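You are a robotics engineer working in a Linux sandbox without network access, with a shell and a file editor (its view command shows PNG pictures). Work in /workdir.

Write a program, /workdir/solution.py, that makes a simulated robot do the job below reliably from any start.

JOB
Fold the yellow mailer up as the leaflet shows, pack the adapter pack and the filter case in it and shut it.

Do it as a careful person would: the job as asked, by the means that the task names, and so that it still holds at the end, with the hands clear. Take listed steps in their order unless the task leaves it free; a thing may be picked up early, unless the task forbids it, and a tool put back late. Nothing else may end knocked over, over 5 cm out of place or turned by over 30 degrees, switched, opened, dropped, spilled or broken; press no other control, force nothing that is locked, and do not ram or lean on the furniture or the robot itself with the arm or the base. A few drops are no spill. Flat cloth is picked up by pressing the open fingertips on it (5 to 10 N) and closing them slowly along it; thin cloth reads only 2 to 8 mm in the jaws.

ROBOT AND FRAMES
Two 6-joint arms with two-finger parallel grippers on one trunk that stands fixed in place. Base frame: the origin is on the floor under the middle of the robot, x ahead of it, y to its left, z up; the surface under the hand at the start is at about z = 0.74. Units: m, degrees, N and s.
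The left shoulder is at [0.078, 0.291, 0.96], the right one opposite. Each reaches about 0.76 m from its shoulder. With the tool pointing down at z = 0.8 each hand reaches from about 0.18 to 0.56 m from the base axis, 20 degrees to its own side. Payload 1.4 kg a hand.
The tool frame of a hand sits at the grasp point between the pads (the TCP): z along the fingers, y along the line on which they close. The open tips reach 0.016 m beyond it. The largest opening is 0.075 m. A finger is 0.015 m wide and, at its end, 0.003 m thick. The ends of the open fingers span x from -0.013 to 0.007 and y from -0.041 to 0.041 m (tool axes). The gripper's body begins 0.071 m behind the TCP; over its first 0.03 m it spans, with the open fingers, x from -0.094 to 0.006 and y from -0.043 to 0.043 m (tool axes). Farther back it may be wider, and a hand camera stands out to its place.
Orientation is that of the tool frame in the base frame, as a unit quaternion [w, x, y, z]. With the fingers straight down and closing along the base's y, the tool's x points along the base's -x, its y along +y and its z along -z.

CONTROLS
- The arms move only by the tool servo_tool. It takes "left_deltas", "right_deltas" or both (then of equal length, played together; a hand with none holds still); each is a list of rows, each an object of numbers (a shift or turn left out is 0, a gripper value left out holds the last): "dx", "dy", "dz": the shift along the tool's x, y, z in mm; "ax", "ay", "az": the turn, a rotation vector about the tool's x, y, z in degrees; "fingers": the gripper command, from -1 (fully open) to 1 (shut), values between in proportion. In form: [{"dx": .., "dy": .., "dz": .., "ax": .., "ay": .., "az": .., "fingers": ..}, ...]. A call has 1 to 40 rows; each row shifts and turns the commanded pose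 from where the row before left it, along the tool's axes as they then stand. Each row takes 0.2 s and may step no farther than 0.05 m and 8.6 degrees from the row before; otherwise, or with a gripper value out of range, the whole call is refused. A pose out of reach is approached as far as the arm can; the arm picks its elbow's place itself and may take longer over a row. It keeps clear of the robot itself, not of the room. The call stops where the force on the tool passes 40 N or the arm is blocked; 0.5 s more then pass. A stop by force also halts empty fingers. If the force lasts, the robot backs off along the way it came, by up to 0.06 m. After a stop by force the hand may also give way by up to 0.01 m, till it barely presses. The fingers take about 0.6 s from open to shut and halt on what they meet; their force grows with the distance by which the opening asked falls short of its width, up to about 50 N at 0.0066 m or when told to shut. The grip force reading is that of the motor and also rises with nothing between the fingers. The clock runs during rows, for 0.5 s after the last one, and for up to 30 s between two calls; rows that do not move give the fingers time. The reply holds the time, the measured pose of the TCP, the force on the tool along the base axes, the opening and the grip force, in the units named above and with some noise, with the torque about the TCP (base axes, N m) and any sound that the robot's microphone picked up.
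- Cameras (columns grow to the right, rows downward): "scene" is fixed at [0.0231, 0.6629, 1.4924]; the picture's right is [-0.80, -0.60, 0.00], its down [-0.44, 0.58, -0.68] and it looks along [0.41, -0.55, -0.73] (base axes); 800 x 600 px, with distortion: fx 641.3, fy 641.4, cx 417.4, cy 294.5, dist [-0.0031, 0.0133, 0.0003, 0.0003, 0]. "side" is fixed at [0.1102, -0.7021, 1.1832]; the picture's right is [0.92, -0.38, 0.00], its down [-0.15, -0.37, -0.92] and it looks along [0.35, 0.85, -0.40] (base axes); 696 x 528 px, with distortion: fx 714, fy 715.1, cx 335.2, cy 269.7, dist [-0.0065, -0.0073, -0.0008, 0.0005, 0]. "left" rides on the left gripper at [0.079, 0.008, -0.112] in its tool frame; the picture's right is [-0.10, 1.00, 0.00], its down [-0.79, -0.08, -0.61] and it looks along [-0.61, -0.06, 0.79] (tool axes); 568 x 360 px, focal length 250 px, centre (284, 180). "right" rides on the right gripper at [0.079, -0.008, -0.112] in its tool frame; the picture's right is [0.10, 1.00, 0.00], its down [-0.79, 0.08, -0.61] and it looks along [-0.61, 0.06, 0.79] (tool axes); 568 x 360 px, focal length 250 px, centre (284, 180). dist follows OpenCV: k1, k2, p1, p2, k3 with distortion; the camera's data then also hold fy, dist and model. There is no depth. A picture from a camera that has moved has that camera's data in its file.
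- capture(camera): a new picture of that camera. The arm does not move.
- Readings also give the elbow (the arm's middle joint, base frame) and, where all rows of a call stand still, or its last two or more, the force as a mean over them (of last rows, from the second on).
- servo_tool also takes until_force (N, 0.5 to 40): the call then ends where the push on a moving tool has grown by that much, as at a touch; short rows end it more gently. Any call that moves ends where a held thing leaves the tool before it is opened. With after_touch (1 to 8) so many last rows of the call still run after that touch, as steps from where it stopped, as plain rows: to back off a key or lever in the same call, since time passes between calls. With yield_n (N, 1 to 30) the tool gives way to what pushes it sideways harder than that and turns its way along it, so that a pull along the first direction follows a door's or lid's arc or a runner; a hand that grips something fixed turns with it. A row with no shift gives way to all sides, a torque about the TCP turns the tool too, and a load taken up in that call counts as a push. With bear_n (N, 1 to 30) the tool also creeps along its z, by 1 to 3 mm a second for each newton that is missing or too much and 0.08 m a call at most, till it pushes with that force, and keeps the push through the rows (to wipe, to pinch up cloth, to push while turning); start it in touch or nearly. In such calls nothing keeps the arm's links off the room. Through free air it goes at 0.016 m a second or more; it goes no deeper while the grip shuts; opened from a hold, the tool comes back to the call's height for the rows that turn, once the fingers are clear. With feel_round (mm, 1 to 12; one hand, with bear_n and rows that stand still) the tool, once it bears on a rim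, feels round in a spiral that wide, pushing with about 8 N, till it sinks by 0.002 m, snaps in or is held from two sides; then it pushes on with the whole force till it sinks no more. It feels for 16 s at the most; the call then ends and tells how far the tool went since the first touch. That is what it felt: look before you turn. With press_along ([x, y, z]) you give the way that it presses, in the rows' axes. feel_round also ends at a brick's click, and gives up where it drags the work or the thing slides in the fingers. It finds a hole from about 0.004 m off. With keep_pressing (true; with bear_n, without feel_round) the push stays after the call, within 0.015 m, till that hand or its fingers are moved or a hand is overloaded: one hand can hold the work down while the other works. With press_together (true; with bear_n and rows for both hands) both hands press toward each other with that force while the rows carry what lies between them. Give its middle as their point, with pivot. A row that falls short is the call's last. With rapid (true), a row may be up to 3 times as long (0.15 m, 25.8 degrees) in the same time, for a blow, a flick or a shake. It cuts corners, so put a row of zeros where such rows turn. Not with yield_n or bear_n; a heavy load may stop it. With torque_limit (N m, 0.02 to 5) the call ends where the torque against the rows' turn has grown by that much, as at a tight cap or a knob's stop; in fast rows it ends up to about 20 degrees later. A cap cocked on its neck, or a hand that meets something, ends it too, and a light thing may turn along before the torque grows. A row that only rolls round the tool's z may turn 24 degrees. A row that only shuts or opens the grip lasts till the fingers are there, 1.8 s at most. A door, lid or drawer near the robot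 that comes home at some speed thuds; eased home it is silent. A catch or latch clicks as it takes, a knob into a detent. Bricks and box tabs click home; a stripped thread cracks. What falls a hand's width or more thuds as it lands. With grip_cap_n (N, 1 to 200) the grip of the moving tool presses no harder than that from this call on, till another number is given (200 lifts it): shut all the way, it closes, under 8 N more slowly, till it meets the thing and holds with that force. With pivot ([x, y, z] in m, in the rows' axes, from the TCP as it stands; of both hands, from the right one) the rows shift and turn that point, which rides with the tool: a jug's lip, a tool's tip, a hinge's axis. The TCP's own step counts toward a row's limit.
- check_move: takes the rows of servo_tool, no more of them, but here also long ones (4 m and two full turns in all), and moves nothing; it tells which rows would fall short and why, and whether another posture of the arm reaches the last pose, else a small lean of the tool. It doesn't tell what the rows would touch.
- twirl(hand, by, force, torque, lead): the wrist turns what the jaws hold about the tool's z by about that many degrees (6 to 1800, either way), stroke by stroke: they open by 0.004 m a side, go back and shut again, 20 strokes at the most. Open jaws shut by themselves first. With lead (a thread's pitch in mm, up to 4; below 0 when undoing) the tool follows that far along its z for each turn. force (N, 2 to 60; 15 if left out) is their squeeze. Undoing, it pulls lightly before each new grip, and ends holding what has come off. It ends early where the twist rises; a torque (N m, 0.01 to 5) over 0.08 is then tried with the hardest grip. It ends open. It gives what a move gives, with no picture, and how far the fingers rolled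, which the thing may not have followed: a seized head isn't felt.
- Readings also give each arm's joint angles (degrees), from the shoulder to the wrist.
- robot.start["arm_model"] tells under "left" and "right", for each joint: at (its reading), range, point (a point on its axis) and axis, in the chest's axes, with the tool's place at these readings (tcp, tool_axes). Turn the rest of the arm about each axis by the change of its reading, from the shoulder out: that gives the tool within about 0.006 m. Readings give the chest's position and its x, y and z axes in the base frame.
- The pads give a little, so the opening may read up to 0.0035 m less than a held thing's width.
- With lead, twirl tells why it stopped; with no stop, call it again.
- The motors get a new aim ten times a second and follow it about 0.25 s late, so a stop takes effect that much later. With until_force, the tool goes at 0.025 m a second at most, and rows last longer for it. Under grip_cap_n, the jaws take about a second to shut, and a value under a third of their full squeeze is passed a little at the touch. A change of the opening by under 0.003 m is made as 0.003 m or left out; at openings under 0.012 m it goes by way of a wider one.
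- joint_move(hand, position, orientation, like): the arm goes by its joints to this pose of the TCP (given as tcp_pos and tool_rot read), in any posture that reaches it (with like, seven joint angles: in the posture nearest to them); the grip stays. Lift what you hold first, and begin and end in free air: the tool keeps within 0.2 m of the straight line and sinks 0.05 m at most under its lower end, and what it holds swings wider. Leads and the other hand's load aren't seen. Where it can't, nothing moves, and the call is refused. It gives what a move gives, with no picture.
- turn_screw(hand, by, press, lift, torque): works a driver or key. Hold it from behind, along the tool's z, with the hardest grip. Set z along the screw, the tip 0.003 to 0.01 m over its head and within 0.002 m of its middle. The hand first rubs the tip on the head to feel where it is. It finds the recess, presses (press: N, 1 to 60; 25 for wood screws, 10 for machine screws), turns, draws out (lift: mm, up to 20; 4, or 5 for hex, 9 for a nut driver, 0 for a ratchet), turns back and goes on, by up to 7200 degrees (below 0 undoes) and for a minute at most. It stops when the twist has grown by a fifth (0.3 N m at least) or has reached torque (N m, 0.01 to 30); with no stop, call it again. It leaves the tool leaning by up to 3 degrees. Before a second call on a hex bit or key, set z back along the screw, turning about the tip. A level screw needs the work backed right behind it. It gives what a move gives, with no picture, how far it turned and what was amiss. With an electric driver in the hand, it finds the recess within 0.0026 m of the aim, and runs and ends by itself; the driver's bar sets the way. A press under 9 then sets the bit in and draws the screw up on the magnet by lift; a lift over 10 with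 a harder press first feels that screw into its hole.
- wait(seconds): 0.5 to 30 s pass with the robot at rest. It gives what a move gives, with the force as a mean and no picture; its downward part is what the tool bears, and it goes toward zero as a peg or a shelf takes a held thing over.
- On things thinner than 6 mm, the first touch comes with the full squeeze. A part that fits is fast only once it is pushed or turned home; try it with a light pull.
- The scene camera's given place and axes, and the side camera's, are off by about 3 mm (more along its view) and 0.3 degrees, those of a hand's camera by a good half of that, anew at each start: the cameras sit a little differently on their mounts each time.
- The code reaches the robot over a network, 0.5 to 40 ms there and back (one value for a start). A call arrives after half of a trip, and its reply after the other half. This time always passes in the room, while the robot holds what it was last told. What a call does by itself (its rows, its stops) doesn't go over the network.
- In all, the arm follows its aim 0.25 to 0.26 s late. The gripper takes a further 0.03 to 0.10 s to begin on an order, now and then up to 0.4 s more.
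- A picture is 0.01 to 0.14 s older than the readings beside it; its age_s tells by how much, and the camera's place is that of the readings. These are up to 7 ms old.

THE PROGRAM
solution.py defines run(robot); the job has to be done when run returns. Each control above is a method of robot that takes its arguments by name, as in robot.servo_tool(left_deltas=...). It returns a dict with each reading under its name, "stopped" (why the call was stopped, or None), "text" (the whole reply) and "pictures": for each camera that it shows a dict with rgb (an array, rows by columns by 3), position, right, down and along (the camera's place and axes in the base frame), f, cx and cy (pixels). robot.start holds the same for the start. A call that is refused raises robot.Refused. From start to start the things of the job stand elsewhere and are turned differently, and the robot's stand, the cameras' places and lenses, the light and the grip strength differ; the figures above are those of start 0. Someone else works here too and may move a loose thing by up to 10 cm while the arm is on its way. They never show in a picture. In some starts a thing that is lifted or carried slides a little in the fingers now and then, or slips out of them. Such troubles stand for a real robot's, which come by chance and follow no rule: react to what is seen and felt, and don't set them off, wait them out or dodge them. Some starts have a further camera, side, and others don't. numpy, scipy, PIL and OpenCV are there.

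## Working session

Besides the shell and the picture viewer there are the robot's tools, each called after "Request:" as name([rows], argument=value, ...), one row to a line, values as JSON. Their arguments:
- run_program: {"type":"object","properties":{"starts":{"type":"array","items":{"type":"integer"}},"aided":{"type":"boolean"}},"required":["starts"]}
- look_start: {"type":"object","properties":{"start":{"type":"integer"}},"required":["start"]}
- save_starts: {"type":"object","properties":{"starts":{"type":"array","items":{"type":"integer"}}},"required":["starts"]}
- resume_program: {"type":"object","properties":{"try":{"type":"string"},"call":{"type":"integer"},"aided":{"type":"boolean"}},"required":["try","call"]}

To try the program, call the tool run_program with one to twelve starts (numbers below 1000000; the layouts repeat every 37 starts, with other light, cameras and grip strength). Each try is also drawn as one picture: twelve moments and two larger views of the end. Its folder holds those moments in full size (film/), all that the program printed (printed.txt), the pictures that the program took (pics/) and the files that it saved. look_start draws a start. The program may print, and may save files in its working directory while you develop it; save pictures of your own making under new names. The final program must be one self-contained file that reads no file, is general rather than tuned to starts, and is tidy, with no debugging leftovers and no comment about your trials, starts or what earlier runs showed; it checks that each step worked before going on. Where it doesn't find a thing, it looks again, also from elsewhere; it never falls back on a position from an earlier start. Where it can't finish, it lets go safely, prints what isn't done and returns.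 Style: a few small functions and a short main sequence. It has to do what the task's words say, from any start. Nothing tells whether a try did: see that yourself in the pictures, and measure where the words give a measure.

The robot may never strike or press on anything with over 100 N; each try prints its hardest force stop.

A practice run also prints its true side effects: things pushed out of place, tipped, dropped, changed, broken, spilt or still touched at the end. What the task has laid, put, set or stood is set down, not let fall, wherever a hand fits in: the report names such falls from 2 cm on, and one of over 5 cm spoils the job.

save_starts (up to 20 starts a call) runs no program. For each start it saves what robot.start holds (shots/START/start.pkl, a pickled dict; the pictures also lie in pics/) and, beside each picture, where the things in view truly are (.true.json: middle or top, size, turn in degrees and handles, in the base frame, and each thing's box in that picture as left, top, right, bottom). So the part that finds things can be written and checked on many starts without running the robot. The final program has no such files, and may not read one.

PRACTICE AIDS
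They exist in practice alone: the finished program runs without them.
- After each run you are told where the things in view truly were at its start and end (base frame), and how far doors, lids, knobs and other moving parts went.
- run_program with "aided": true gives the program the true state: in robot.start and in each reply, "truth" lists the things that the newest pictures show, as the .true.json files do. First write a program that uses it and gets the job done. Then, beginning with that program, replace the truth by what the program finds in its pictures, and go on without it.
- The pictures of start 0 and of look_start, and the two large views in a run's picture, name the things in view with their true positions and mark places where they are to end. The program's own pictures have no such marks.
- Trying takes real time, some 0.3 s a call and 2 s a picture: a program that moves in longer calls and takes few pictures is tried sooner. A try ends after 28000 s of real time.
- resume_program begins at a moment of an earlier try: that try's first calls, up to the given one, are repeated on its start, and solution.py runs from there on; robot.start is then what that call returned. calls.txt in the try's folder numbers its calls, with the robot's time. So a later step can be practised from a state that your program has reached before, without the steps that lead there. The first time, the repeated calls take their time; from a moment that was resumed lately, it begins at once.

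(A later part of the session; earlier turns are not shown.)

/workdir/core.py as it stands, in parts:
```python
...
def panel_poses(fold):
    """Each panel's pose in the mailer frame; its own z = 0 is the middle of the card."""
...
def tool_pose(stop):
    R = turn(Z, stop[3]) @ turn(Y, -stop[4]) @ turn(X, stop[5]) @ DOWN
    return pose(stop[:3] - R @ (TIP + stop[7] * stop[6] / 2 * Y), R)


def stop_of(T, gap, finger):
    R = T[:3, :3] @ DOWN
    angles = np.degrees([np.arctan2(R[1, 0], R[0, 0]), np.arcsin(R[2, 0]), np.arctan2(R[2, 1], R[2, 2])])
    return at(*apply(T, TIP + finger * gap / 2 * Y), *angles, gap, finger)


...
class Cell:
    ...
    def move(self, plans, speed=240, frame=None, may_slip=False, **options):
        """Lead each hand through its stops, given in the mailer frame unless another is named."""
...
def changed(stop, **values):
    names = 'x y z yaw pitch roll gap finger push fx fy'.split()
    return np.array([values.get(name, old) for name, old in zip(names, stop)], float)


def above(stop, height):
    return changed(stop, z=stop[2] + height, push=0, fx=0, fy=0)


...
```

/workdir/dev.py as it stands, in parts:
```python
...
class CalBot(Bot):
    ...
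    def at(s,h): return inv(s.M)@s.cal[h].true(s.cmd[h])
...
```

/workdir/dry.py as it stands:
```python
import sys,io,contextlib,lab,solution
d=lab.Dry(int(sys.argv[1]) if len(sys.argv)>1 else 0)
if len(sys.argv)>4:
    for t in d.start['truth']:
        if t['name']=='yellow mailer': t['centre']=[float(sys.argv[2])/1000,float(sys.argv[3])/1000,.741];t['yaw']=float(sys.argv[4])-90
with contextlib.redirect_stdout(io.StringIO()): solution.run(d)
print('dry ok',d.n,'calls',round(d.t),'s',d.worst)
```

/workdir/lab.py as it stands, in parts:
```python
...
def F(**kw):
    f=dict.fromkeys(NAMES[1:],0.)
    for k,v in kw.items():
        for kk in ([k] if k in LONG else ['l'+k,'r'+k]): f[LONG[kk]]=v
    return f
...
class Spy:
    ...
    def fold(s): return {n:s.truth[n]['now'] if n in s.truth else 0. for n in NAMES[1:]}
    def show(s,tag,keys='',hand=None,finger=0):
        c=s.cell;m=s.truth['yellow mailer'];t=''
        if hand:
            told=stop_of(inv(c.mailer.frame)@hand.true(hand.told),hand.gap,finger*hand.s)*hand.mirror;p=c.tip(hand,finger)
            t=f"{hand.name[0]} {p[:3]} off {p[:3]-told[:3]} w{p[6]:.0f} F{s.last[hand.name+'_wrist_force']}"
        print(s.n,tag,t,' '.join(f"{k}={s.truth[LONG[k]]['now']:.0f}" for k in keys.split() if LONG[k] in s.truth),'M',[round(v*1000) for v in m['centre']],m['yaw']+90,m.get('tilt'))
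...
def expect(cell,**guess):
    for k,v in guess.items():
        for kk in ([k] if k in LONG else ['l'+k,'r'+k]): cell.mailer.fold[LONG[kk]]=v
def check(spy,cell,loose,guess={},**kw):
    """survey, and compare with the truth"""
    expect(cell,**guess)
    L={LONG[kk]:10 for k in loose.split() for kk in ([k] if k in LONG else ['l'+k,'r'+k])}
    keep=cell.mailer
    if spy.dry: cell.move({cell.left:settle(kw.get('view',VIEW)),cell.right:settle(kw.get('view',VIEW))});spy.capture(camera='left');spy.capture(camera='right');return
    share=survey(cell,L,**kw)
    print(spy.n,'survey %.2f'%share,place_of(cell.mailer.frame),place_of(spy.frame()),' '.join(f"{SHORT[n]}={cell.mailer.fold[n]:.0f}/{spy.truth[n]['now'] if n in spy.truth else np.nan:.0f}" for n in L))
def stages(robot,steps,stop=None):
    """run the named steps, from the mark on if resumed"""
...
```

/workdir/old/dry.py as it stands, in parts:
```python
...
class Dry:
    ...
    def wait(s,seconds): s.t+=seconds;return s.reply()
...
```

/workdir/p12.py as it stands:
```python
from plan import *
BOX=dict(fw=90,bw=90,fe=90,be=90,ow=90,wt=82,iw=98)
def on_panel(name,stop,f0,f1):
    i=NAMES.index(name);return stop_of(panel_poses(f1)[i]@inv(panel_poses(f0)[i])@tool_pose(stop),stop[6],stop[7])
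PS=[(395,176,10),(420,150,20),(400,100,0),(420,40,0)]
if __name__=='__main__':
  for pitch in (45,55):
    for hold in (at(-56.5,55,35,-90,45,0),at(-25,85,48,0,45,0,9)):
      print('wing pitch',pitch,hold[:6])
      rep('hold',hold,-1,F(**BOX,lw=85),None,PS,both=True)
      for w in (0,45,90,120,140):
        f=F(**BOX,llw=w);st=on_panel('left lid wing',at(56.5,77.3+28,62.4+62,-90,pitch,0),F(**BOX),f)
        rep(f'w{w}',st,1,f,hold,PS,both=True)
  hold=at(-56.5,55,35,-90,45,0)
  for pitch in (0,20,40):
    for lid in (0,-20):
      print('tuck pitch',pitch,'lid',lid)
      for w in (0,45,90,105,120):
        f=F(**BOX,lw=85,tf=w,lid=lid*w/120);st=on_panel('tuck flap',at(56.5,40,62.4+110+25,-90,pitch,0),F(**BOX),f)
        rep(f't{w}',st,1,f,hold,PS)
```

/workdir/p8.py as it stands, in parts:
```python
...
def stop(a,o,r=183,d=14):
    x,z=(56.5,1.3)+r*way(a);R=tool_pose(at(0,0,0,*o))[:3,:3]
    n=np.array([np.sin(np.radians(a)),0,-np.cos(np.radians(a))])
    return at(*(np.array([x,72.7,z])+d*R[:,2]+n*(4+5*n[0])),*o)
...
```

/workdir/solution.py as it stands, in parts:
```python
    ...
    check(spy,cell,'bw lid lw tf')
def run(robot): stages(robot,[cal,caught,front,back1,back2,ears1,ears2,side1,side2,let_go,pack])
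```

Request:
resume_program(try="runs/060_start0", call=125, aided=true)

```text
start 0: the program ran to its end; ended at 334 s after 27 calls; force stops 0; side effects: none; picture: runs/061_start0/film.png
truly, at the start (base frame, m): yellow mailer middle [0.395, 0.176, 0.741], turned -80.0 degrees; adapter pack middle [0.385, -0.105, 0.753], turned -3.0 degrees; yellow mailer inside top [0.399, 0.177, 0.743], turned -80.0 degrees; filter case middle [0.379, -0.195, 0.752], turned -3.0 degrees; goods tray middle [0.382, -0.15, 0.746], turned -3.0 degrees; yellow mailer right inner wall middle [0.427, -0.007, 0.741], turned to 0.0 degrees (shut 90.0, open 0.0); yellow mailer right front ear middle [0.33, 0.053, 0.741], turned to -0.0 degrees (shut 90.0, open 0.0); yellow mailer right wall top middle [0.422, 0.026, 0.741], turned to 0.0 degrees (shut 90.0, open 0.0); yellow mailer right outer wall middle [0.416, 0.059, 0.741], turned to -0.0 degrees (shut 90.0, open 0.0); yellow mailer front wall middle [0.309, 0.161, 0.741], turned to 0.0 degrees (shut 90.0, open 0.0); yellow mailer left front ear middle [0.291, 0.269, 0.741], turned to -0.0 degrees (shut 90.0, open 0.0); yellow mailer left outer wall middle [0.374, 0.293, 0.741], turned to -0.0 degrees (shut 90.0, open 0.0); yellow mailer right back ear middle [0.498, 0.083, 0.741], turned to 0.0 degrees (shut 90.0, open 0.0); yellow mailer back wall middle [0.481, 0.191, 0.741], turned to -0.0 degrees (shut 90.0, open 0.0); yellow mailer left wall top middle [0.368, 0.327, 0.741], turned to 0.0 degrees (shut 90.0, open 0.0); yellow mailer left inner wall middle [0.362, 0.359, 0.741], turned to 0.0 degrees (shut 90.0, open 0.0)
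truly, at the end (base frame, m): yellow mailer middle [0.392, 0.14, 0.741], turned -80.0 degrees; adapter pack middle [0.375, 0.171, 0.752], turned -74.0 degrees; yellow mailer inside top [0.396, 0.14, 0.743], turned -80.0 degrees; filter case middle [0.388, 0.105, 0.751], turned -86.0 degrees; yellow mailer left wall top middle [0.377, 0.223, 0.803], turned to 82.7 degrees (shut 90.0, open 0.0); yellow mailer right wall top middle [0.407, 0.056, 0.803], turned to 82.4 degrees (shut 90.0, open 0.0); yellow mailer left lid wing middle [0.431, 0.248, 0.858], turned to 0.3 degrees (shut 90.0, open 0.0); yellow mailer right lid wing middle [0.466, 0.052, 0.858], turned to 0.1 degrees (shut 90.0, open 0.0); yellow mailer left front ear middle [0.346, 0.218, 0.77], turned to 89.5 degrees (shut 90.0, open 0.0); yellow mailer right front ear middle [0.376, 0.05, 0.77], turned to 89.5 degrees (shut 90.0, open 0.0); yellow mailer left outer wall middle [0.376, 0.227, 0.772], turned to 89.6 degrees (shut 90.0, open 0.0); yellow mailer right outer wall middle [0.407, 0.052, 0.772], turned to 89.6 degrees (shut 90.0, open 0.0); yellow mailer left inner wall middle [0.377, 0.22, 0.773], turned to 96.6 degrees (shut 90.0, open 0.0); yellow mailer right inner wall middle [0.406, 0.059, 0.773], turned to 96.8 degrees (shut 90.0, open 0.0); yellow mailer left back ear middle [0.408, 0.229, 0.771], turned to 89.5 degrees (shut 90.0, open 0.0); yellow mailer right back ear middle [0.438, 0.061, 0.771], turned to 89.5 degrees (shut 90.0, open 0.0)
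truly, parts that move: yellow mailer right inner wall turns from 90 (shut) to 0 (open) degrees: 0 at the start, 0 to 103 on the way, 96.8 at the end; yellow mailer right front ear turns from 90 (shut) to 0 (open) degrees: -0 at the start, -0 to 90.1 on the way, 89.5 at the end; yellow mailer right wall top turns from 90 (shut) to 0 (open) degrees: 0 at the start, -0.4 to 99.2 on the way, 82.4 at the end; yellow mailer right outer wall turns from 90 (shut) to 0 (open) degrees: -0 at the start, -0 to 90.4 on the way, 89.6 at the end; yellow mailer front wall turns from 90 (shut) to 0 (open) degrees: 0 at the start, 0 to 91.1 on the way, 90.7 at the end; yellow mailer left front ear turns from 90 (shut) to 0 (open) degrees: -0 at the start, -0 to 90 on the way, 89.5 at the end; yellow mailer left outer wall turns from 90 (shut) to 0 (open) degrees: -0 at the start, -0 to 90.4 on the way, 89.6 at the end; yellow mailer right back ear turns from 90 (shut) to 0 (open) degrees: 0 at the start, 0 to 90.1 on the way, 89.5 at the end
resumed at side2 125
128 slid l [-0.3 95.1 17.6] off [-0.3  5.1 -1.4] w9 F[1.1, -0.7, 0.8] bw=89 lid=0 M [391, 140, 743] 10.0 1
133 survey 0.46 [393.7 134.1   9.6] [392. 140.  10.] bw=89/89 lid=1/0 llw=0/0 rlw=-0/0 tf=-1/-1
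MARK let_go call 133 t=299.6
[ 385. -105.   87.]
adap [ 385. -105.  753.] -3.0 0 0.0515 17.1
adap [ 384. -106.  781.] -3.0 0 0.0515
138 over r [  0.5 -33.8  59.9] off [-1.5  1.2 -0.1] w52 F[-4.9, -6.9, 1.4] bw=89 lid=0 M [392, 140, 741] 10.0 0
adap [375. 169. 804.] -74.0 9
139 down r [  0.7 -33.7  13. ] off [-1.3  1.3 -0. ] w52 F[-0.3, 0.3, 1.1] bw=89 lid=0 M [392, 140, 741] 10.0 0
adap [375. 170. 757.] -74.0 9
adap [375. 171. 752.] -74.0 0
141 up r [ -9.2 160.5  98.2] off [ 0.8  0.5 -1.8] w72 F[3.6, 3.6, -1.5] bw=89 lid=0 M [392, 140, 741] 10.0 0
adap [375. 171. 752.] -74.0 0
[ 379. -195.   87.]
filt [ 380. -195.  752.] -3.0 0 0.0554 18.9
filt [ 379. -196.  780.] -3.0 0 0.0554
146 over r [ 1.7 35.2 60.7] off [-0.3  0.2  0.7] w55 F[1.2, 1.3, 1.5] bw=89 lid=0 M [392, 140, 741] 10.0 0
filt [387. 106. 805.] -86.0 10
147 down r [ 1.3 35.4 12.9] off [-0.7  0.4 -0.1] w55 F[-2.6, -3.8, 0.7] bw=89 lid=0 M [392, 140, 741] 10.0 0
filt [387. 106. 757.] -86.0 10
filt [388. 105. 751.] -86.0 0
149 up r [ -9.6 161.   98. ] off [ 0.4  1.  -2. ] w74 F[3.5, 5.3, -0.6] bw=89 lid=0 M [392, 140, 741] 10.0 0
filt [388. 105. 751.] -86.0 0
152 survey 0.45 [393.7 134.5   9.7] [392. 140.  10.] bw=88/89 lid=2/0 llw=1/0 rlw=1/0 tf=1/-1
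MARK pack call 152 t=334.3
```

```bash
cd /workdir && python - <<'E'
s=open('solution.py').read()
i=s.index('def run(robot)')
s=s[:i]+'''BOX=dict(fw=90,bw=90,fe=90,be=90,ow=90,wt=82,iw=98)
def on_panel(name,stop,**f):
    i=NAMES.index(name);T=panel_poses(F(**BOX,**f))[i]@inv(panel_poses(F(**BOX))[i])
    out=stop_of(T@tool_pose(stop),stop[6],stop[7]);f=T[:3,:3]@(stop[9],stop[10],-stop[8]);out[8:]=-f[2],f[0],f[1]
    return out
def Tg(tf,p,gap=0,lid=0,y=48): return on_panel('tuck flap',at(56.5,y,197.4,-90,p,0,gap),tf=tf,lid=lid)
def Wg(e,force=2.5,back=0,lid=0):
    u=np.array([-way(e)[1],way(e)[0]]);v=np.array([-way(e)[0],-way(e)[1]])
    return on_panel('lid',at(*((56.5,77.3)+40*u-(5+back)*v),128,np.interp(e,[0,90,142],[5,15,35]),np.interp(e,[90,142],[5,0]),-58,0,0,0,*(force*v)),lid=lid)
def wing(spy,cell,H,lid):
    k=H.name[0]+'lw';keys=f'lid tf llw rlw'
    s0=Wg(0,0,15,lid)
    cell.move({H:[changed(s0,y=170),s0]})
    for ee in ((0,20,45,70,90),(115,142)):
        cell.move({H:[Wg(e,1.5+e/100,0,lid) for e in ee]},speed=80);spy.show(f'{k} {ee[-1]}',keys,H)
    cell.reply=spy.wait(seconds=10);spy.show('held',keys,H);expect(cell,**{k:87})
    cell.move({H:[Wg(115,1,0,lid),Wg(90,0,0,lid),Wg(70,0,0,lid),changed(Wg(70,0,0,lid),y=150)]},speed=120);spy.show('off',keys,H)
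def wing1(spy,cell,L,R):
    expect(cell,**BOX);keys='lid tf llw rlw'
    g=Tg(0,80,40)
    cell.move({R:[changed(g,y=130),g],L:[changed(Wg(0,0,15),y=170)]})
    cell.move({R:[Tg(0,80)]*4+[Tg(10,80,0,-10)]},grip_cap_n=25);expect(cell,tf=10,lid=-10);spy.show('held',keys,R)
    cell.move({R:[changed(Tg(10,80,0,-10),push=5)]*2},speed=50);spy.show('pushed',keys,R)
    wing(spy,cell,L,-10)
def tuck(spy,cell,L,R):
    keys='lid tf llw rlw'
    for aa in ((30,60),(90,),(120,)):
        cell.move({R:[changed(Tg(a,85,0,-10-a/12),push=3) for a in aa]},speed=80);spy.show(aa[-1],keys,R)
    cell.reply=spy.wait(seconds=10);spy.show('held',keys,R)
    g=Tg(72,82,30,-5);expect(cell,tf=72,lid=-5)
    cell.move({R:[Tg(95,85,0,-12),Tg(72,82,0,-5),g,g]},speed=100,may_slip=True)
    cell.move({R:[changed(g,y=130)]},may_slip=True);spy.show('off',keys,R)
    check(spy,cell,'lid lw tf')
def wing2(spy,cell,L,R):
    keys='lid tf llw rlw';tf,lid=cell.mailer.fold['tuck flap'],cell.mailer.fold['lid']
    g=Tg(tf,25,50,lid,30)
    cell.move({L:[g+np.r_[-45*tool_pose(g)[:3,2],[0]*8],g],R:[changed(Wg(0,0,15),y=170)]})
    cell.move({L:[Tg(tf,25,0,lid,30)]*4+[Tg(tf+5,25,0,-10,30)]},grip_cap_n=25);spy.show('held',keys,L);expect(cell,tf=tf+5,lid=-10)
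    cell.move({L:[changed(Tg(tf+5,25,0,-10,30),push=4)]*2},speed=50);spy.show('pushed',keys,L)
    wing(spy,cell,R,-10)
    cell.move({L:[Tg(tf,25,0,lid,30),g,g]},may_slip=True)
    cell.move({L:[g+np.r_[-45*tool_pose(g)[:3,2],[0]*8]]},may_slip=True)
    check(spy,cell,'lid lw tf')
def run(robot): stages(robot,[cal,caught,front,back1,back2,ears1,ears2,side1,side2,let_go,pack,wing1,tuck,wing2])
'''
open('solution.py','w').write(s)
E
CARD="wing1 wing tuck wing2" python dry.py 0 2>&1 | grep -v " go "
```

```text
!! 1 cal 6 grip,arm,shelf,limL,limR [  inf 139.8 172.    2.7  15.1] rows [0 0 0 0 0] [19. 16. 92. 72. 90. 19.]
  card 146 wing1 183 r:tf=-6@2 / 6
  card 147 wing1 184 r:tf=-5@0 / 2
  card 149 wing 176 l:llw=-4@1 / 7
  card 152 wing 178 l:llw=-16@0 / 7
  card 153 tuck 189 r:tf=-2@0 / 7
  card 155 tuck 189 r:lid=0@3 r:rlw=-1@3 / 3
  card 157 tuck 192 r:lid=0@0 r:tf=-6@3 r:rlw=1@0 / 6
  card 163 wing2 199 l:tf=-10@6 / 6
  card 164 wing2 200 l:tf=-1@0 / 2
  card 166 wing 176 r:rlw=-4@1 / 7
  card 169 wing 178 r:rlw=-16@0 / 7
  card 170 wing2 202 l:tf=-3@0 / 4
dry ok 174 calls 385 s [11.  16.1  6.2  2.7 10.8]
```

Request:
resume_program(try="runs/061_start0", call=152, aided=true)

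```text
start 0: the program ran to its end; ended at 414 s after 30 calls; force stops 0; side effects: none; picture: runs/062_start0/film.png
truly, at the start (base frame, m): yellow mailer middle [0.395, 0.176, 0.741], turned -80.0 degrees; adapter pack middle [0.385, -0.105, 0.753], turned -3.0 degrees; yellow mailer inside top [0.399, 0.177, 0.743], turned -80.0 degrees; filter case middle [0.379, -0.195, 0.752], turned -3.0 degrees; goods tray middle [0.382, -0.15, 0.746], turned -3.0 degrees; yellow mailer right inner wall middle [0.427, -0.007, 0.741], turned to 0.0 degrees (shut 90.0, open 0.0); yellow mailer right front ear middle [0.33, 0.053, 0.741], turned to -0.0 degrees (shut 90.0, open 0.0); yellow mailer right wall top middle [0.422, 0.026, 0.741], turned to 0.0 degrees (shut 90.0, open 0.0); yellow mailer right outer wall middle [0.416, 0.059, 0.741], turned to -0.0 degrees (shut 90.0, open 0.0); yellow mailer front wall middle [0.309, 0.161, 0.741], turned to 0.0 degrees (shut 90.0, open 0.0); yellow mailer left front ear middle [0.291, 0.269, 0.741], turned to -0.0 degrees (shut 90.0, open 0.0); yellow mailer left outer wall middle [0.374, 0.293, 0.741], turned to -0.0 degrees (shut 90.0, open 0.0); yellow mailer right back ear middle [0.498, 0.083, 0.741], turned to 0.0 degrees (shut 90.0, open 0.0); yellow mailer back wall middle [0.481, 0.191, 0.741], turned to -0.0 degrees (shut 90.0, open 0.0); yellow mailer left wall top middle [0.368, 0.327, 0.741], turned to 0.0 degrees (shut 90.0, open 0.0); yellow mailer left inner wall middle [0.362, 0.359, 0.741], turned to 0.0 degrees (shut 90.0, open 0.0)
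truly, at the end (base frame, m): yellow mailer middle [0.394, 0.144, 0.741], turned -79.0 degrees; adapter pack middle [0.379, 0.182, 0.752], turned -77.0 degrees; yellow mailer inside top [0.398, 0.145, 0.743], turned -79.0 degrees; filter case middle [0.39, 0.114, 0.751], turned -89.0 degrees; yellow mailer left wall top middle [0.379, 0.228, 0.803], turned to 82.7 degrees (shut 90.0, open 0.0); yellow mailer left lid wing middle [0.426, 0.251, 0.858], turned to 16.0 degrees (shut 90.0, open 0.0); yellow mailer right lid wing middle [0.445, 0.071, 0.858], turned to 78.7 degrees (shut 90.0, open 0.0); yellow mailer right wall top middle [0.41, 0.061, 0.803], turned to 82.5 degrees (shut 90.0, open 0.0); yellow mailer left outer wall middle [0.378, 0.231, 0.772], turned to 89.6 degrees (shut 90.0, open 0.0); yellow mailer left inner wall middle [0.379, 0.224, 0.773], turned to 96.5 degrees (shut 90.0, open 0.0); yellow mailer right outer wall middle [0.411, 0.058, 0.772], turned to 89.6 degrees (shut 90.0, open 0.0); yellow mailer right inner wall middle [0.41, 0.064, 0.773], turned to 96.8 degrees (shut 90.0, open 0.0); yellow mailer tuck flap middle [0.427, 0.151, 0.922], turned to 68.1 degrees (shut 90.0, open 0.0); yellow mailer front wall middle [0.339, 0.134, 0.772], turned to 90.5 degrees (shut 90.0, open 0.0); yellow mailer lid middle [0.451, 0.155, 0.857], turned to -0.2 degrees (shut 90.0, open 0.0); goods tray middle [0.382, -0.15, 0.746], turned -3.0 degrees
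truly, parts that move: yellow mailer right inner wall turns from 90 (shut) to 0 (open) degrees: 0 at the start, 0 to 98.7 on the way, 96.8 at the end; yellow mailer right front ear turns from 90 (shut) to 0 (open) degrees: -0 at the start, -0 to 89.5 on the way, 89.5 at the end; yellow mailer right wall top turns from 90 (shut) to 0 (open) degrees: 0 at the start, 0 to 82.5 on the way, 82.5 at the end; yellow mailer right outer wall turns from 90 (shut) to 0 (open) degrees: -0 at the start, -0 to 89.7 on the way, 89.6 at the end; yellow mailer front wall turns from 90 (shut) to 0 (open) degrees: 0 at the start, 0 to 90.7 on the way, 90.5 at the end; yellow mailer left front ear turns from 90 (shut) to 0 (open) degrees: -0 at the start, -0 to 89.9 on the way, 89.5 at the end; yellow mailer left outer wall turns from 90 (shut) to 0 (open) degrees: -0 at the start, -0 to 90.4 on the way, 89.6 at the end; yellow mailer right back ear turns from 90 (shut) to 0 (open) degrees: 0 at the start, 0 to 0 on the way, 0 at the end
resumed at pack 152
154 held r [ 74.2  49.1 196.5] off [-1.4  1.1  0.7] w2 F[-7.6, -3.0, 1.2] lid=-1 tf=4 llw=0 rlw=0 M [392, 140, 745] 10.0 4
155 pushed r [ 74.5  48.8 195.1] off [ 1.4 -1.7 11.1] w2 F[-3.9, -1.6, 7.4] lid=-1 tf=5 llw=0 rlw=0 M [392, 140, 745] 10.0 4
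157 llw 90 l [ 39.9  86.9 128.9] off [12.3  6.5 -6.8] w0 F[6.5, 8.2, -3.0] lid=-5 tf=2 llw=15 rlw=0 M [383, 128, 742] 16.0 0
158 llw 142 l [ 55.8  57.4 129.7] off [11.5  8.8 -4.7] w0 F[2.8, 9.1, -1.8] lid=-5 tf=2 llw=32 rlw=0 M [382, 126, 742] 16.0 0
159 held l [ 55.7  57.3 129.7] off [11.4  8.7 -4.8] w0 F[2.4, 6.5, -1.1] lid=-5 tf=2 llw=32 rlw=0 M [382, 126, 742] 16.0 0
160 off l [ 33.2 150.  133. ] off [ 0.6 -0.  -0.2] w0 F[-4.7, -4.1, 0.2] lid=-4 tf=4 llw=16 rlw=0 M [376, 135, 744] 14.0 3
MARK wing1 call 160 t=359.2
161 60 r [ 63.6  48.2 186.3] off [-0.9 -1.1  8.8] w2 F[-0.8, -1.2, 6.3] lid=2 tf=56 llw=16 rlw=0 M [380, 137, 755] 12.0 13
162 90 r [ 62.6  47.4 174.3] off [-0.7 -1.5  9.2] w2 F[-3.0, -0.9, 4.5] lid=2 tf=85 llw=16 rlw=0 M [380, 137, 756] 12.0 15
163 120 r [ 66.3  47.4 160. ] off [-1.8 -1.   8.3] w2 F[-3.1, 0.6, 4.4] lid=2 tf=115 llw=16 rlw=0 M [381, 137, 757] 12.0 16
164 held r [ 66.7  47.8 160. ] off [-1.3 -0.6  8.4] w2 F[-1.3, 1.0, 4.1] lid=2 tf=115 llw=16 rlw=0 M [381, 137, 757] 12.0 16
166 off r [ 43.1 132.  179.5] off [ 0.3  2.  -2. ] w30 F[2.6, 1.1, -3.5] lid=-1 tf=68 llw=16 rlw=0 M [387, 139, 741] 10.0 0
169 survey 0.42 [388.1 133.2   9.1] [387. 139.  10.] lid=-6/-1 llw=98/16 rlw=3/0 tf=73/68
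MARK tuck call 169 t=382.1
171 held l [ 52.7  30.  179. ] off [ 0.6  0.  -0.8] w2 F[-1.8, 1.8, -1.7] lid=-2 tf=70 llw=16 rlw=0 M [391, 139, 742] 9.0 0
172 pushed l [ 51.3  30.1 177.5] off [ 5.2 -3.7 12.3] w2 F[0.0, -2.2, 0.2] lid=-1 tf=70 llw=16 rlw=0 M [391, 139, 741] 9.0 0
174 rlw 90 r [ 30.9  84.7 131.6] off [ 2.9  4.6 -4.2] w0 F[4.9, -1.2, -1.2] lid=-1 tf=70 llw=16 rlw=85 M [391, 139, 741] 9.0 0
175 rlw 142 r [ 40.8  50.6 129.6] off [-4.   2.7 -5.9] w0 F[2.4, -0.1, -0.5] lid=-1 tf=70 llw=16 rlw=133 M [394, 145, 742] 11.0 0
176 held r [ 40.6  50.3 129.8] off [-4.2  2.5 -5.7] w0 F[1.1, -0.8, 0.2] lid=-1 tf=70 llw=16 rlw=133 M [394, 145, 741] 11.0 0
177 off r [ 32.8 150.6 131.4] off [ 0.2  0.6 -1.9] w0 F[5.8, 0.7, -1.7] lid=-1 tf=70 llw=16 rlw=79 M [394, 145, 741] 11.0 0
182 survey 0.42 [395.5 140.1  10.5] [394. 144.  11.] lid=-2/-0 llw=102/16 rlw=79/79 tf=77/68
MARK wing2 call 182 t=414.0
```

View /workdir/runs/062_start0/film.png

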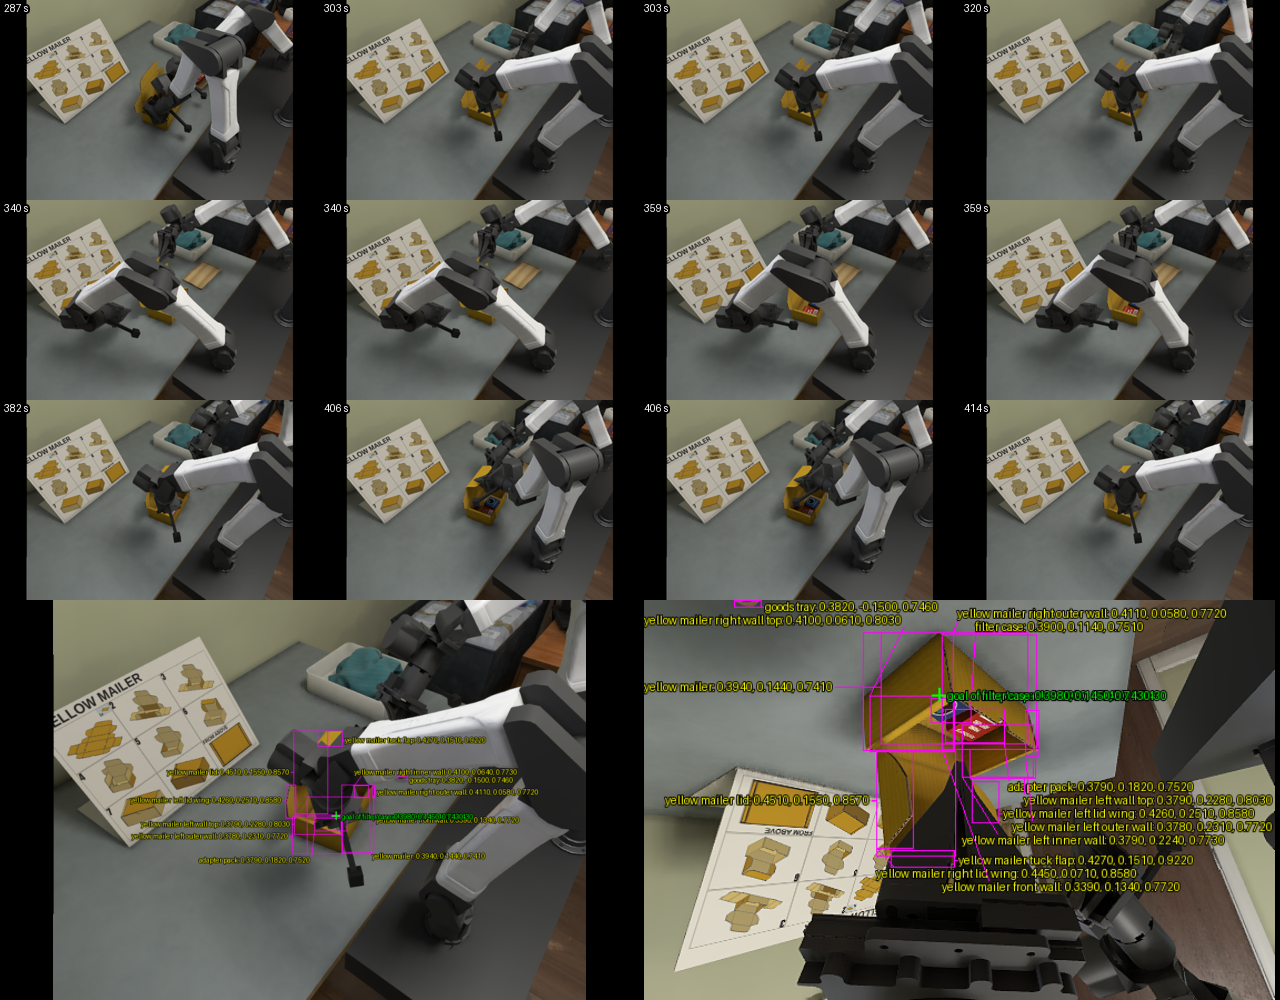

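```bash
cd /workdir && python - <<'E'
s=open('solution.py').read()
i=s.index('def wing(spy')
s=s[:i]+'''def wing(spy,cell,H,lid):
    k=H.name[0]+'lw';keys=f'lid tf llw rlw'
    s0=Wg(0,0,15,lid)
    cell.move({H:[changed(s0,y=170),s0]})
    for ee in ((0,10),(25,),(45,),(70,90),(115,145)):
        cell.move({H:[Wg(e,.8+e/70,0,lid) for e in ee]},speed=80);spy.show(f'{k} {ee[-1]}',keys,H)
    cell.reply=spy.wait(seconds=10);expect(cell,**{k:87})
    cell.move({H:[Wg(115,1,0,lid),Wg(90,0,0,lid),Wg(70,0,0,lid),changed(Wg(70,0,0,lid),y=150)]},speed=120);spy.show('off',keys,H)
def tuck(spy,cell,L,R):
    expect(cell,**BOX);keys='lid tf llw rlw'
    g=Tg(0,80,40)
    cell.move({R:[changed(g,y=130),g],L:[changed(Wg(0,0,15),y=170)]})
    cell.move({R:[Tg(0,80)]*4},grip_cap_n=200)
    cell.move({R:[changed(Tg(0,80),push=6)]*2},speed=50);spy.show('pushed',keys,R)
    for aa in ((30,60),(90,122)):
        cell.move({R:[changed(Tg(a,85,0,-a/8),push=7) for a in aa]},speed=80);spy.show(aa[-1],keys,R)
    cell.reply=spy.wait(seconds=8)
    cell.move({R:[changed(Tg(a,85,0,-10),push=7) for a in (100,80)]},speed=80);spy.show('back',keys,R);expect(cell,tf=80,lid=-10)
def wing1(spy,cell,L,R):
    keys='lid tf llw rlw'
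    wing(spy,cell,L,-10)
    g=Tg(72,82,30,-5);expect(cell,tf=72,lid=-5)
    cell.move({R:[Tg(72,82,0,-5),g,g]},speed=100,may_slip=True)
    cell.move({R:[changed(g,y=130)]},may_slip=True);spy.show('off',keys,R)
    check(spy,cell,'lid lw tf')
def wing2(spy,cell,L,R):
    keys='lid tf llw rlw';tf,lid=70,0
    g=Tg(tf,25,50,lid,10)
    cell.move({L:[g+np.r_[-45*tool_pose(g)[:3,2],[0]*8],g],R:[changed(Wg(0,0,15),y=170)]})
    cell.move({L:[Tg(tf,25,0,lid,10)]*4},grip_cap_n=200);spy.show('held',keys,L);expect(cell,tf=tf+5,lid=-10)
    cell.move({L:[changed(Tg(tf,25,0,lid,10),push=7)]*2+[changed(Tg(tf+5,25,0,-10,10),push=7)]*2},speed=50);spy.show('pushed',keys,L)
    wing(spy,cell,R,-10)
    cell.move({L:[Tg(tf,25,0,lid,10),g,g]},may_slip=True)
    cell.move({L:[g+np.r_[-45*tool_pose(g)[:3,2],[0]*8]]},may_slip=True)
    check(spy,cell,'lid lw tf')
def run(robot): stages(robot,[cal,caught,front,back1,back2,ears1,ears2,side1,side2,let_go,pack,tuck,wing1,wing2])
'''
open('solution.py','w').write(s)
E
CARD="wing1 wing tuck wing2" python dry.py 0 2>&1 | grep -v " go "
```

```text
!! 1 cal 6 grip,arm,shelf,limL,limR [  inf 139.8 172.    2.7  15.1] rows [0 0 0 0 0] [19. 16. 92. 72. 90. 19.]
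  card 146 tuck 183 r:tf=-6@2 / 5
  card 147 tuck 184 r:tf=-5@0 / 2
  card 148 tuck 186 r:tf=-1@0 / 9
  card 149 tuck 186 r:lid=-5@7 r:rlw=-5@7 / 7
  card 151 tuck 188 r:lid=-1@0 r:rlw=-0@0 / 5
  card 153 wing 176 l:llw=-10@2 / 2
  card 154 wing 176 l:llw=0@0 / 0
  card 159 wing 178 l:llw=-16@0 / 7
  card 160 wing1 193 r:tf=-6@1 / 4
  card 166 wing2 200 l:tf=-9@1 / 5
  card 169 wing 176 r:rlw=-10@2 / 2
  card 170 wing 176 r:rlw=0@0 / 0
  card 173 wing 176 r:rlw=4@3 / 3
  card 175 wing 178 r:rlw=-17@0 / 7
  card 176 wing2 203 l:tf=1@2 / 5
dry ok 180 calls 388 s [11.  16.1  6.2  2.7 10.8]
```

Request:
resume_program(try="runs/061_start0", call=152, aided=true)

```text
start 0: the program ran to its end; ended at 416 s after 36 calls; force stops 0; side effects: none; picture: runs/063_start0/film.png
truly, at the start (base frame, m): yellow mailer middle [0.395, 0.176, 0.741], turned -80.0 degrees; adapter pack middle [0.385, -0.105, 0.753], turned -3.0 degrees; yellow mailer inside top [0.399, 0.177, 0.743], turned -80.0 degrees; filter case middle [0.379, -0.195, 0.752], turned -3.0 degrees; goods tray middle [0.382, -0.15, 0.746], turned -3.0 degrees; yellow mailer right inner wall middle [0.427, -0.007, 0.741], turned to 0.0 degrees (shut 90.0, open 0.0); yellow mailer right front ear middle [0.33, 0.053, 0.741], turned to -0.0 degrees (shut 90.0, open 0.0); yellow mailer right wall top middle [0.422, 0.026, 0.741], turned to 0.0 degrees (shut 90.0, open 0.0); yellow mailer right outer wall middle [0.416, 0.059, 0.741], turned to -0.0 degrees (shut 90.0, open 0.0); yellow mailer front wall middle [0.309, 0.161, 0.741], turned to 0.0 degrees (shut 90.0, open 0.0); yellow mailer left front ear middle [0.291, 0.269, 0.741], turned to -0.0 degrees (shut 90.0, open 0.0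); yellow mailer left outer wall middle [0.374, 0.293, 0.741], turned to -0.0 degrees (shut 90.0, open 0.0); yellow mailer right back ear middle [0.498, 0.083, 0.741], turned to 0.0 degrees (shut 90.0, open 0.0); yellow mailer back wall middle [0.481, 0.191, 0.741], turned to -0.0 degrees (shut 90.0, open 0.0); yellow mailer left wall top middle [0.368, 0.327, 0.741], turned to 0.0 degrees (shut 90.0, open 0.0); yellow mailer left inner wall middle [0.362, 0.359, 0.741], turned to 0.0 degrees (shut 90.0, open 0.0)
truly, at the end (base frame, m): yellow mailer middle [0.398, 0.139, 0.741], turned -80.0 degrees; adapter pack middle [0.381, 0.171, 0.752], turned -74.0 degrees; yellow mailer inside top [0.401, 0.14, 0.743], turned -80.0 degrees; filter case middle [0.393, 0.105, 0.751], turned -86.0 degrees; yellow mailer left lid wing middle [0.419, 0.224, 0.859], turned to 83.7 degrees (shut 90.0, open 0.0); yellow mailer left wall top middle [0.382, 0.223, 0.803], turned to 82.7 degrees (shut 90.0, open 0.0); yellow mailer right lid wing middle [0.447, 0.067, 0.859], turned to 83.4 degrees (shut 90.0, open 0.0); yellow mailer right wall top middle [0.413, 0.055, 0.803], turned to 82.5 degrees (shut 90.0, open 0.0); yellow mailer left outer wall middle [0.382, 0.226, 0.772], turned to 89.6 degrees (shut 90.0, open 0.0); yellow mailer left inner wall middle [0.383, 0.219, 0.773], turned to 96.5 degrees (shut 90.0, open 0.0); yellow mailer right outer wall middle [0.413, 0.052, 0.772], turned to 89.6 degrees (shut 90.0, open 0.0); yellow mailer right inner wall middle [0.412, 0.059, 0.773], turned to 96.8 degrees (shut 90.0, open 0.0); yellow mailer tuck flap middle [0.432, 0.146, 0.923], turned to 67.1 degrees (shut 90.0, open 0.0); yellow mailer front wall middle [0.342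, 0.129, 0.772], turned to 90.5 degrees (shut 90.0, open 0.0); yellow mailer lid middle [0.455, 0.15, 0.857], turned to -1.1 degrees (shut 90.0, open 0.0); goods tray middle [0.382, -0.15, 0.746], turned -3.0 degrees
truly, parts that move: yellow mailer right inner wall turns from 90 (shut) to 0 (open) degrees: 0 at the start, 0 to 96.8 on the way, 96.8 at the end; yellow mailer right front ear turns from 90 (shut) to 0 (open) degrees: -0 at the start, -0 to -0 on the way, -0 at the end; yellow mailer right wall top turns from 90 (shut) to 0 (open) degrees: 0 at the start, 0 to 82.5 on the way, 82.5 at the end; yellow mailer right outer wall turns from 90 (shut) to 0 (open) degrees: -0 at the start, -0 to 89.6 on the way, 89.6 at the end; yellow mailer front wall turns from 90 (shut) to 0 (open) degrees: 0 at the start, 0 to 90.7 on the way, 90.5 at the end; yellow mailer left front ear turns from 90 (shut) to 0 (open) degrees: -0 at the start, -0 to -0 on the way, -0 at the end; yellow mailer left outer wall turns from 90 (shut) to 0 (open) degrees: -0 at the start, -0 to 89.6 on the way, 89.6 at the end; yellow mailer right back ear turns from 90 (shut) to 0 (open) degrees: 0 at the start, 0 to 0 on the way, 0 at the end
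 off [ 1.2 -2.2 19.4] w2 F[-1.1, -1.7, 9.0] lid=4 tf=52 llw=0 rlw=0 M [394, 138, 746] 12.0 4
157 122 r [ 57.1  48.4 160.5] off [-1.6 -0.3 21.1] w2 F[-2.2, -1.0, 8.1] lid=3 tf=113 llw=0 rlw=0 M [395, 139, 749] 12.0 8
159 back r [ 49.2  49.1 177.5] off [ 2.9 -1.3 20.5] w2 F[-2.4, 0.0, 6.3] lid=-2 tf=76 llw=0 rlw=0 M [395, 139, 744] 12.0 2
MARK tuck call 159 t=355.1
161 llw 10 l [ 65.4 116.2 126.2] off [ 1.3 -0.9 -1.5] w0 F[5.3, 3.6, -1.4] lid=-2 tf=76 llw=4 rlw=0 M [395, 139, 743] 12.0 2
162 llw 25 l [ 57.9 115.2 127.5] off [ 4.3  0.3 -2.3] w0 F[5.8, 2.7, -1.2] lid=-5 tf=77 llw=10 rlw=0 M [394, 139, 742] 12.0 0
163 llw 45 l [ 49.3 110.  129. ] off [ 8.   2.2 -3.3] w0 F[6.6, 3.8, -0.5] lid=-4 tf=76 llw=20 rlw=0 M [393, 138, 741] 13.0 0
164 llw 90 l [ 31.2  84.4 130.4] off [ 3.4  3.7 -5. ] w0 F[4.1, 5.0, -2.5] lid=-4 tf=76 llw=82 rlw=0 M [393, 138, 742] 13.0 0
165 llw 145 l [ 42.1  48.4 130.8] off [-4.   1.1 -3.3] w0 F[-3.1, 0.1, -1.9] lid=-2 tf=77 llw=141 rlw=0 M [398, 141, 745] 10.0 3
167 off l [ 33.4 148.9 133.3] off [ 0.8 -1.1  0. ] w0 F[-3.8, -2.7, 0.8] lid=-2 tf=77 llw=84 rlw=0 M [398, 139, 744] 11.0 2
169 off r [ 43.3 130.7 180.1] off [ 0.5  0.7 -1.5] w30 F[3.3, 1.6, -3.1] lid=-1 tf=67 llw=84 rlw=0 M [398, 139, 741] 10.0 0
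172 survey 0.49 [399.2 133.6   9.2] [398. 139.  10.] lid=-2/-1 llw=84/84 rlw=-1/0 tf=73/67
MARK wing1 call 172 t=381.3
174 held l [ 34.4   9.4 181.4] off [ 1.7 -0.6  0.7] w2 F[-0.9, -0.2, 1.1] lid=0 tf=71 llw=84 rlw=0 M [398, 139, 741] 10.0 0
175 pushed l [ 52.3  10.5 180.4] off [11.  -7.  24.2] w2 F[-1.4, 0.4, 4.3] lid=-2 tf=73 llw=84 rlw=0 M [397, 139, 746] 10.0 5
177 rlw 10 r [ 67.2 118.  124.7] off [ 3.2  0.9 -3. ] w0 F[0.4, 0.7, 0.8] lid=-4 tf=74 llw=84 rlw=10 M [397, 139, 745] 10.0 3
178 rlw 25 r [ 60.1 117.6 126.4] off [ 6.6  2.8 -3.3] w0 F[10.2, -0.1, -1.7] lid=-6 tf=75 llw=84 rlw=19 M [397, 139, 743] 10.0 2
179 rlw 45 r [ 47.1 111.  128.2] off [ 6.   3.2 -4. ] w0 F[9.2, 0.4, -1.7] lid=-6 tf=75 llw=84 rlw=39 M [397, 139, 743] 10.0 2
180 rlw 90 r [ 29.1  83.  131.6] off [ 1.2  2.6 -4. ] w0 F[5.9, -0.7, -2.5] lid=-6 tf=75 llw=84 rlw=86 M [397, 139, 743] 10.0 2
181 rlw 145 r [ 41.6  48.4 129.6] off [-4.8  1.7 -5.5] w0 F[3.4, -0.7, -0.2] lid=-3 tf=74 llw=84 rlw=142 M [397, 139, 745] 10.0 4
183 off r [ 32.3 150.1 130.6] off [-0.3  0.1 -2.7] w0 F[-2.8, 1.2, -0.4] lid=-3 tf=74 llw=84 rlw=83 M [398, 140, 745] 10.0 4
188 survey 0.48 [398.3 134.    9.6] [398. 139.  10.] lid=-2/-1 llw=83/84 rlw=83/83 tf=75/67
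MARK wing2 call 188 t=415.9
```

```bash
cd /workdir && python - <<'E'
s=open('solution.py').read()
i=s.index('def run(robot)')
s=s[:i]+'''def Cl(l,tf,N=0,T=0,back=0,r=22):
    a=90+l+tf;x,z=(56.5,62.4)+110*way(90+l)+r*way(a)+(3+back)*way(a-90);f=N*way(a+90)+T*way(a)
    return at(x,-25,z,-90,15,40,0,0,-f[1],f[0])
def close(spy,cell,L,R):
    keys='lid tf llw rlw';b=at(63,40,50,0,0,-55)
    cell.move({R:[changed(b,x=90,y=170,z=70),changed(b,x=90),b],L:[Cl(0,68,back=50),Cl(0,68,back=12)]});spy.show('ready',keys,R)
    for ss in ([(0,68),(3,90,2,.3),(6,112,3.5,.8)],[(25,114,4,1),(45,114,4,1.2)],[(55,114,4,1.3)],[(65,113,4,1.3)],[(75,110,4,1.5)]):
        expect(cell,lid=ss[-1][0],tf=ss[-1][1]);cell.move({L:[Cl(*s) for s in ss]},speed=60);spy.show(ss[-1],keys,L)
    cell.reply=spy.wait(seconds=5)
    cell.move({L:[Cl(75,98,1,1),Cl(75,95,0,0,15),at(-70,-25,120,-90,15,30)]},speed=80);spy.show('off',keys,L)
    p=at(-42,-15,65,-90,15,10,0,0,8)
    cell.move({L:[above(p,50)]})
    cell.move({L:[above(p,0),p,p]},speed=50);spy.show('pressed',keys,L)
    cell.reply=spy.wait(seconds=10)
    cell.move({L:[above(p,0),above(p,80)],R:[changed(b,x=90),changed(b,x=90,y=170,z=70)]});spy.show('off',keys,L)
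    check(spy,cell,'lid',dict(lid=90,tf=90,lw=90))
    cell.reply=spy.wait(seconds=20);spy.show('end',keys)
def run(robot): stages(robot,[cal,caught,front,back1,back2,ears1,ears2,side1,side2,let_go,pack,tuck,wing1,wing2,close])
'''
open('solution.py','w').write(s)
E
CARD="close" python dry.py 0 2>&1 | grep -v " go "
```

```text
!! 1 cal 6 grip,arm,shelf,limL,limR [  inf 139.8 172.    2.7  15.1] rows [0 0 0 0 0] [19. 16. 92. 72. 90. 19.]
dry ok 180 calls 388 s [11.  16.1  6.2  2.7 10.8]
```

Request:
resume_program(try="runs/063_start0", call=188, aided=true)

```text
start 0: the program ran to its end; ended at 416 s after 0 calls; force stops 0; side effects: none; picture: runs/064_start0/film.png
truly, at the start (base frame, m): yellow mailer middle [0.395, 0.176, 0.741], turned -80.0 degrees; adapter pack middle [0.385, -0.105, 0.753], turned -3.0 degrees; yellow mailer inside top [0.399, 0.177, 0.743], turned -80.0 degrees; filter case middle [0.379, -0.195, 0.752], turned -3.0 degrees; goods tray middle [0.382, -0.15, 0.746], turned -3.0 degrees; yellow mailer right inner wall middle [0.427, -0.007, 0.741], turned to 0.0 degrees (shut 90.0, open 0.0); yellow mailer right front ear middle [0.33, 0.053, 0.741], turned to -0.0 degrees (shut 90.0, open 0.0); yellow mailer right wall top middle [0.422, 0.026, 0.741], turned to 0.0 degrees (shut 90.0, open 0.0); yellow mailer right outer wall middle [0.416, 0.059, 0.741], turned to -0.0 degrees (shut 90.0, open 0.0); yellow mailer front wall middle [0.309, 0.161, 0.741], turned to 0.0 degrees (shut 90.0, open 0.0); yellow mailer left front ear middle [0.291, 0.269, 0.741], turned to -0.0 degrees (shut 90.0, open 0.0); yellow mailer left outer wall middle [0.374, 0.293, 0.741], turned to -0.0 degrees (shut 90.0, open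 0.0); yellow mailer right back ear middle [0.498, 0.083, 0.741], turned to 0.0 degrees (shut 90.0, open 0.0); yellow mailer back wall middle [0.481, 0.191, 0.741], turned to -0.0 degrees (shut 90.0, open 0.0); yellow mailer left wall top middle [0.368, 0.327, 0.741], turned to 0.0 degrees (shut 90.0, open 0.0); yellow mailer left inner wall middle [0.362, 0.359, 0.741], turned to 0.0 degrees (shut 90.0, open 0.0)
truly, at the end (base frame, m): yellow mailer middle [0.398, 0.139, 0.741], turned -80.0 degrees; adapter pack middle [0.381, 0.171, 0.752], turned -74.0 degrees; yellow mailer inside top [0.401, 0.14, 0.743], turned -80.0 degrees; filter case middle [0.393, 0.105, 0.751], turned -86.0 degrees; yellow mailer left lid wing middle [0.419, 0.224, 0.859], turned to 83.7 degrees (shut 90.0, open 0.0); yellow mailer left wall top middle [0.382, 0.223, 0.803], turned to 82.7 degrees (shut 90.0, open 0.0); yellow mailer right lid wing middle [0.447, 0.067, 0.859], turned to 83.4 degrees (shut 90.0, open 0.0); yellow mailer right wall top middle [0.413, 0.055, 0.803], turned to 82.5 degrees (shut 90.0, open 0.0); yellow mailer left outer wall middle [0.382, 0.226, 0.772], turned to 89.6 degrees (shut 90.0, open 0.0); yellow mailer left inner wall middle [0.383, 0.219, 0.773], turned to 96.5 degrees (shut 90.0, open 0.0); yellow mailer right outer wall middle [0.413, 0.052, 0.772], turned to 89.6 degrees (shut 90.0, open 0.0); yellow mailer right inner wall middle [0.412, 0.059, 0.773], turned to 96.8 degrees (shut 90.0, open 0.0); yellow mailer tuck flap middle [0.432, 0.146, 0.923], turned to 67.1 degrees (shut 90.0, open 0.0); yellow mailer front wall middle [0.342, 0.129, 0.772], turned to 90.5 degrees (shut 90.0, open 0.0); yellow mailer lid middle [0.455, 0.15,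 0.857], turned to -1.1 degrees (shut 90.0, open 0.0); goods tray middle [0.382, -0.15, 0.746], turned -3.0 degrees
truly, parts that move: yellow mailer right inner wall turns from 90 (shut) to 0 (open) degrees: 0 at the start, 0 to 96.8 on the way, 96.8 at the end; yellow mailer right front ear turns from 90 (shut) to 0 (open) degrees: -0 at the start, -0 to -0 on the way, -0 at the end; yellow mailer right wall top turns from 90 (shut) to 0 (open) degrees: 0 at the start, 0 to 82.5 on the way, 82.5 at the end; yellow mailer right outer wall turns from 90 (shut) to 0 (open) degrees: -0 at the start, -0 to 89.6 on the way, 89.6 at the end; yellow mailer front wall turns from 90 (shut) to 0 (open) degrees: 0 at the start, 0 to 90.7 on the way, 90.5 at the end; yellow mailer left front ear turns from 90 (shut) to 0 (open) degrees: -0 at the start, -0 to -0 on the way, -0 at the end; yellow mailer left outer wall turns from 90 (shut) to 0 (open) degrees: -0 at the start, -0 to 89.6 on the way, 89.6 at the end; yellow mailer right back ear turns from 90 (shut) to 0 (open) degrees: 0 at the start, 0 to 0 on the way, 0 at the end
resumed at wing2 188
FAILED close a place is out of reach
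```

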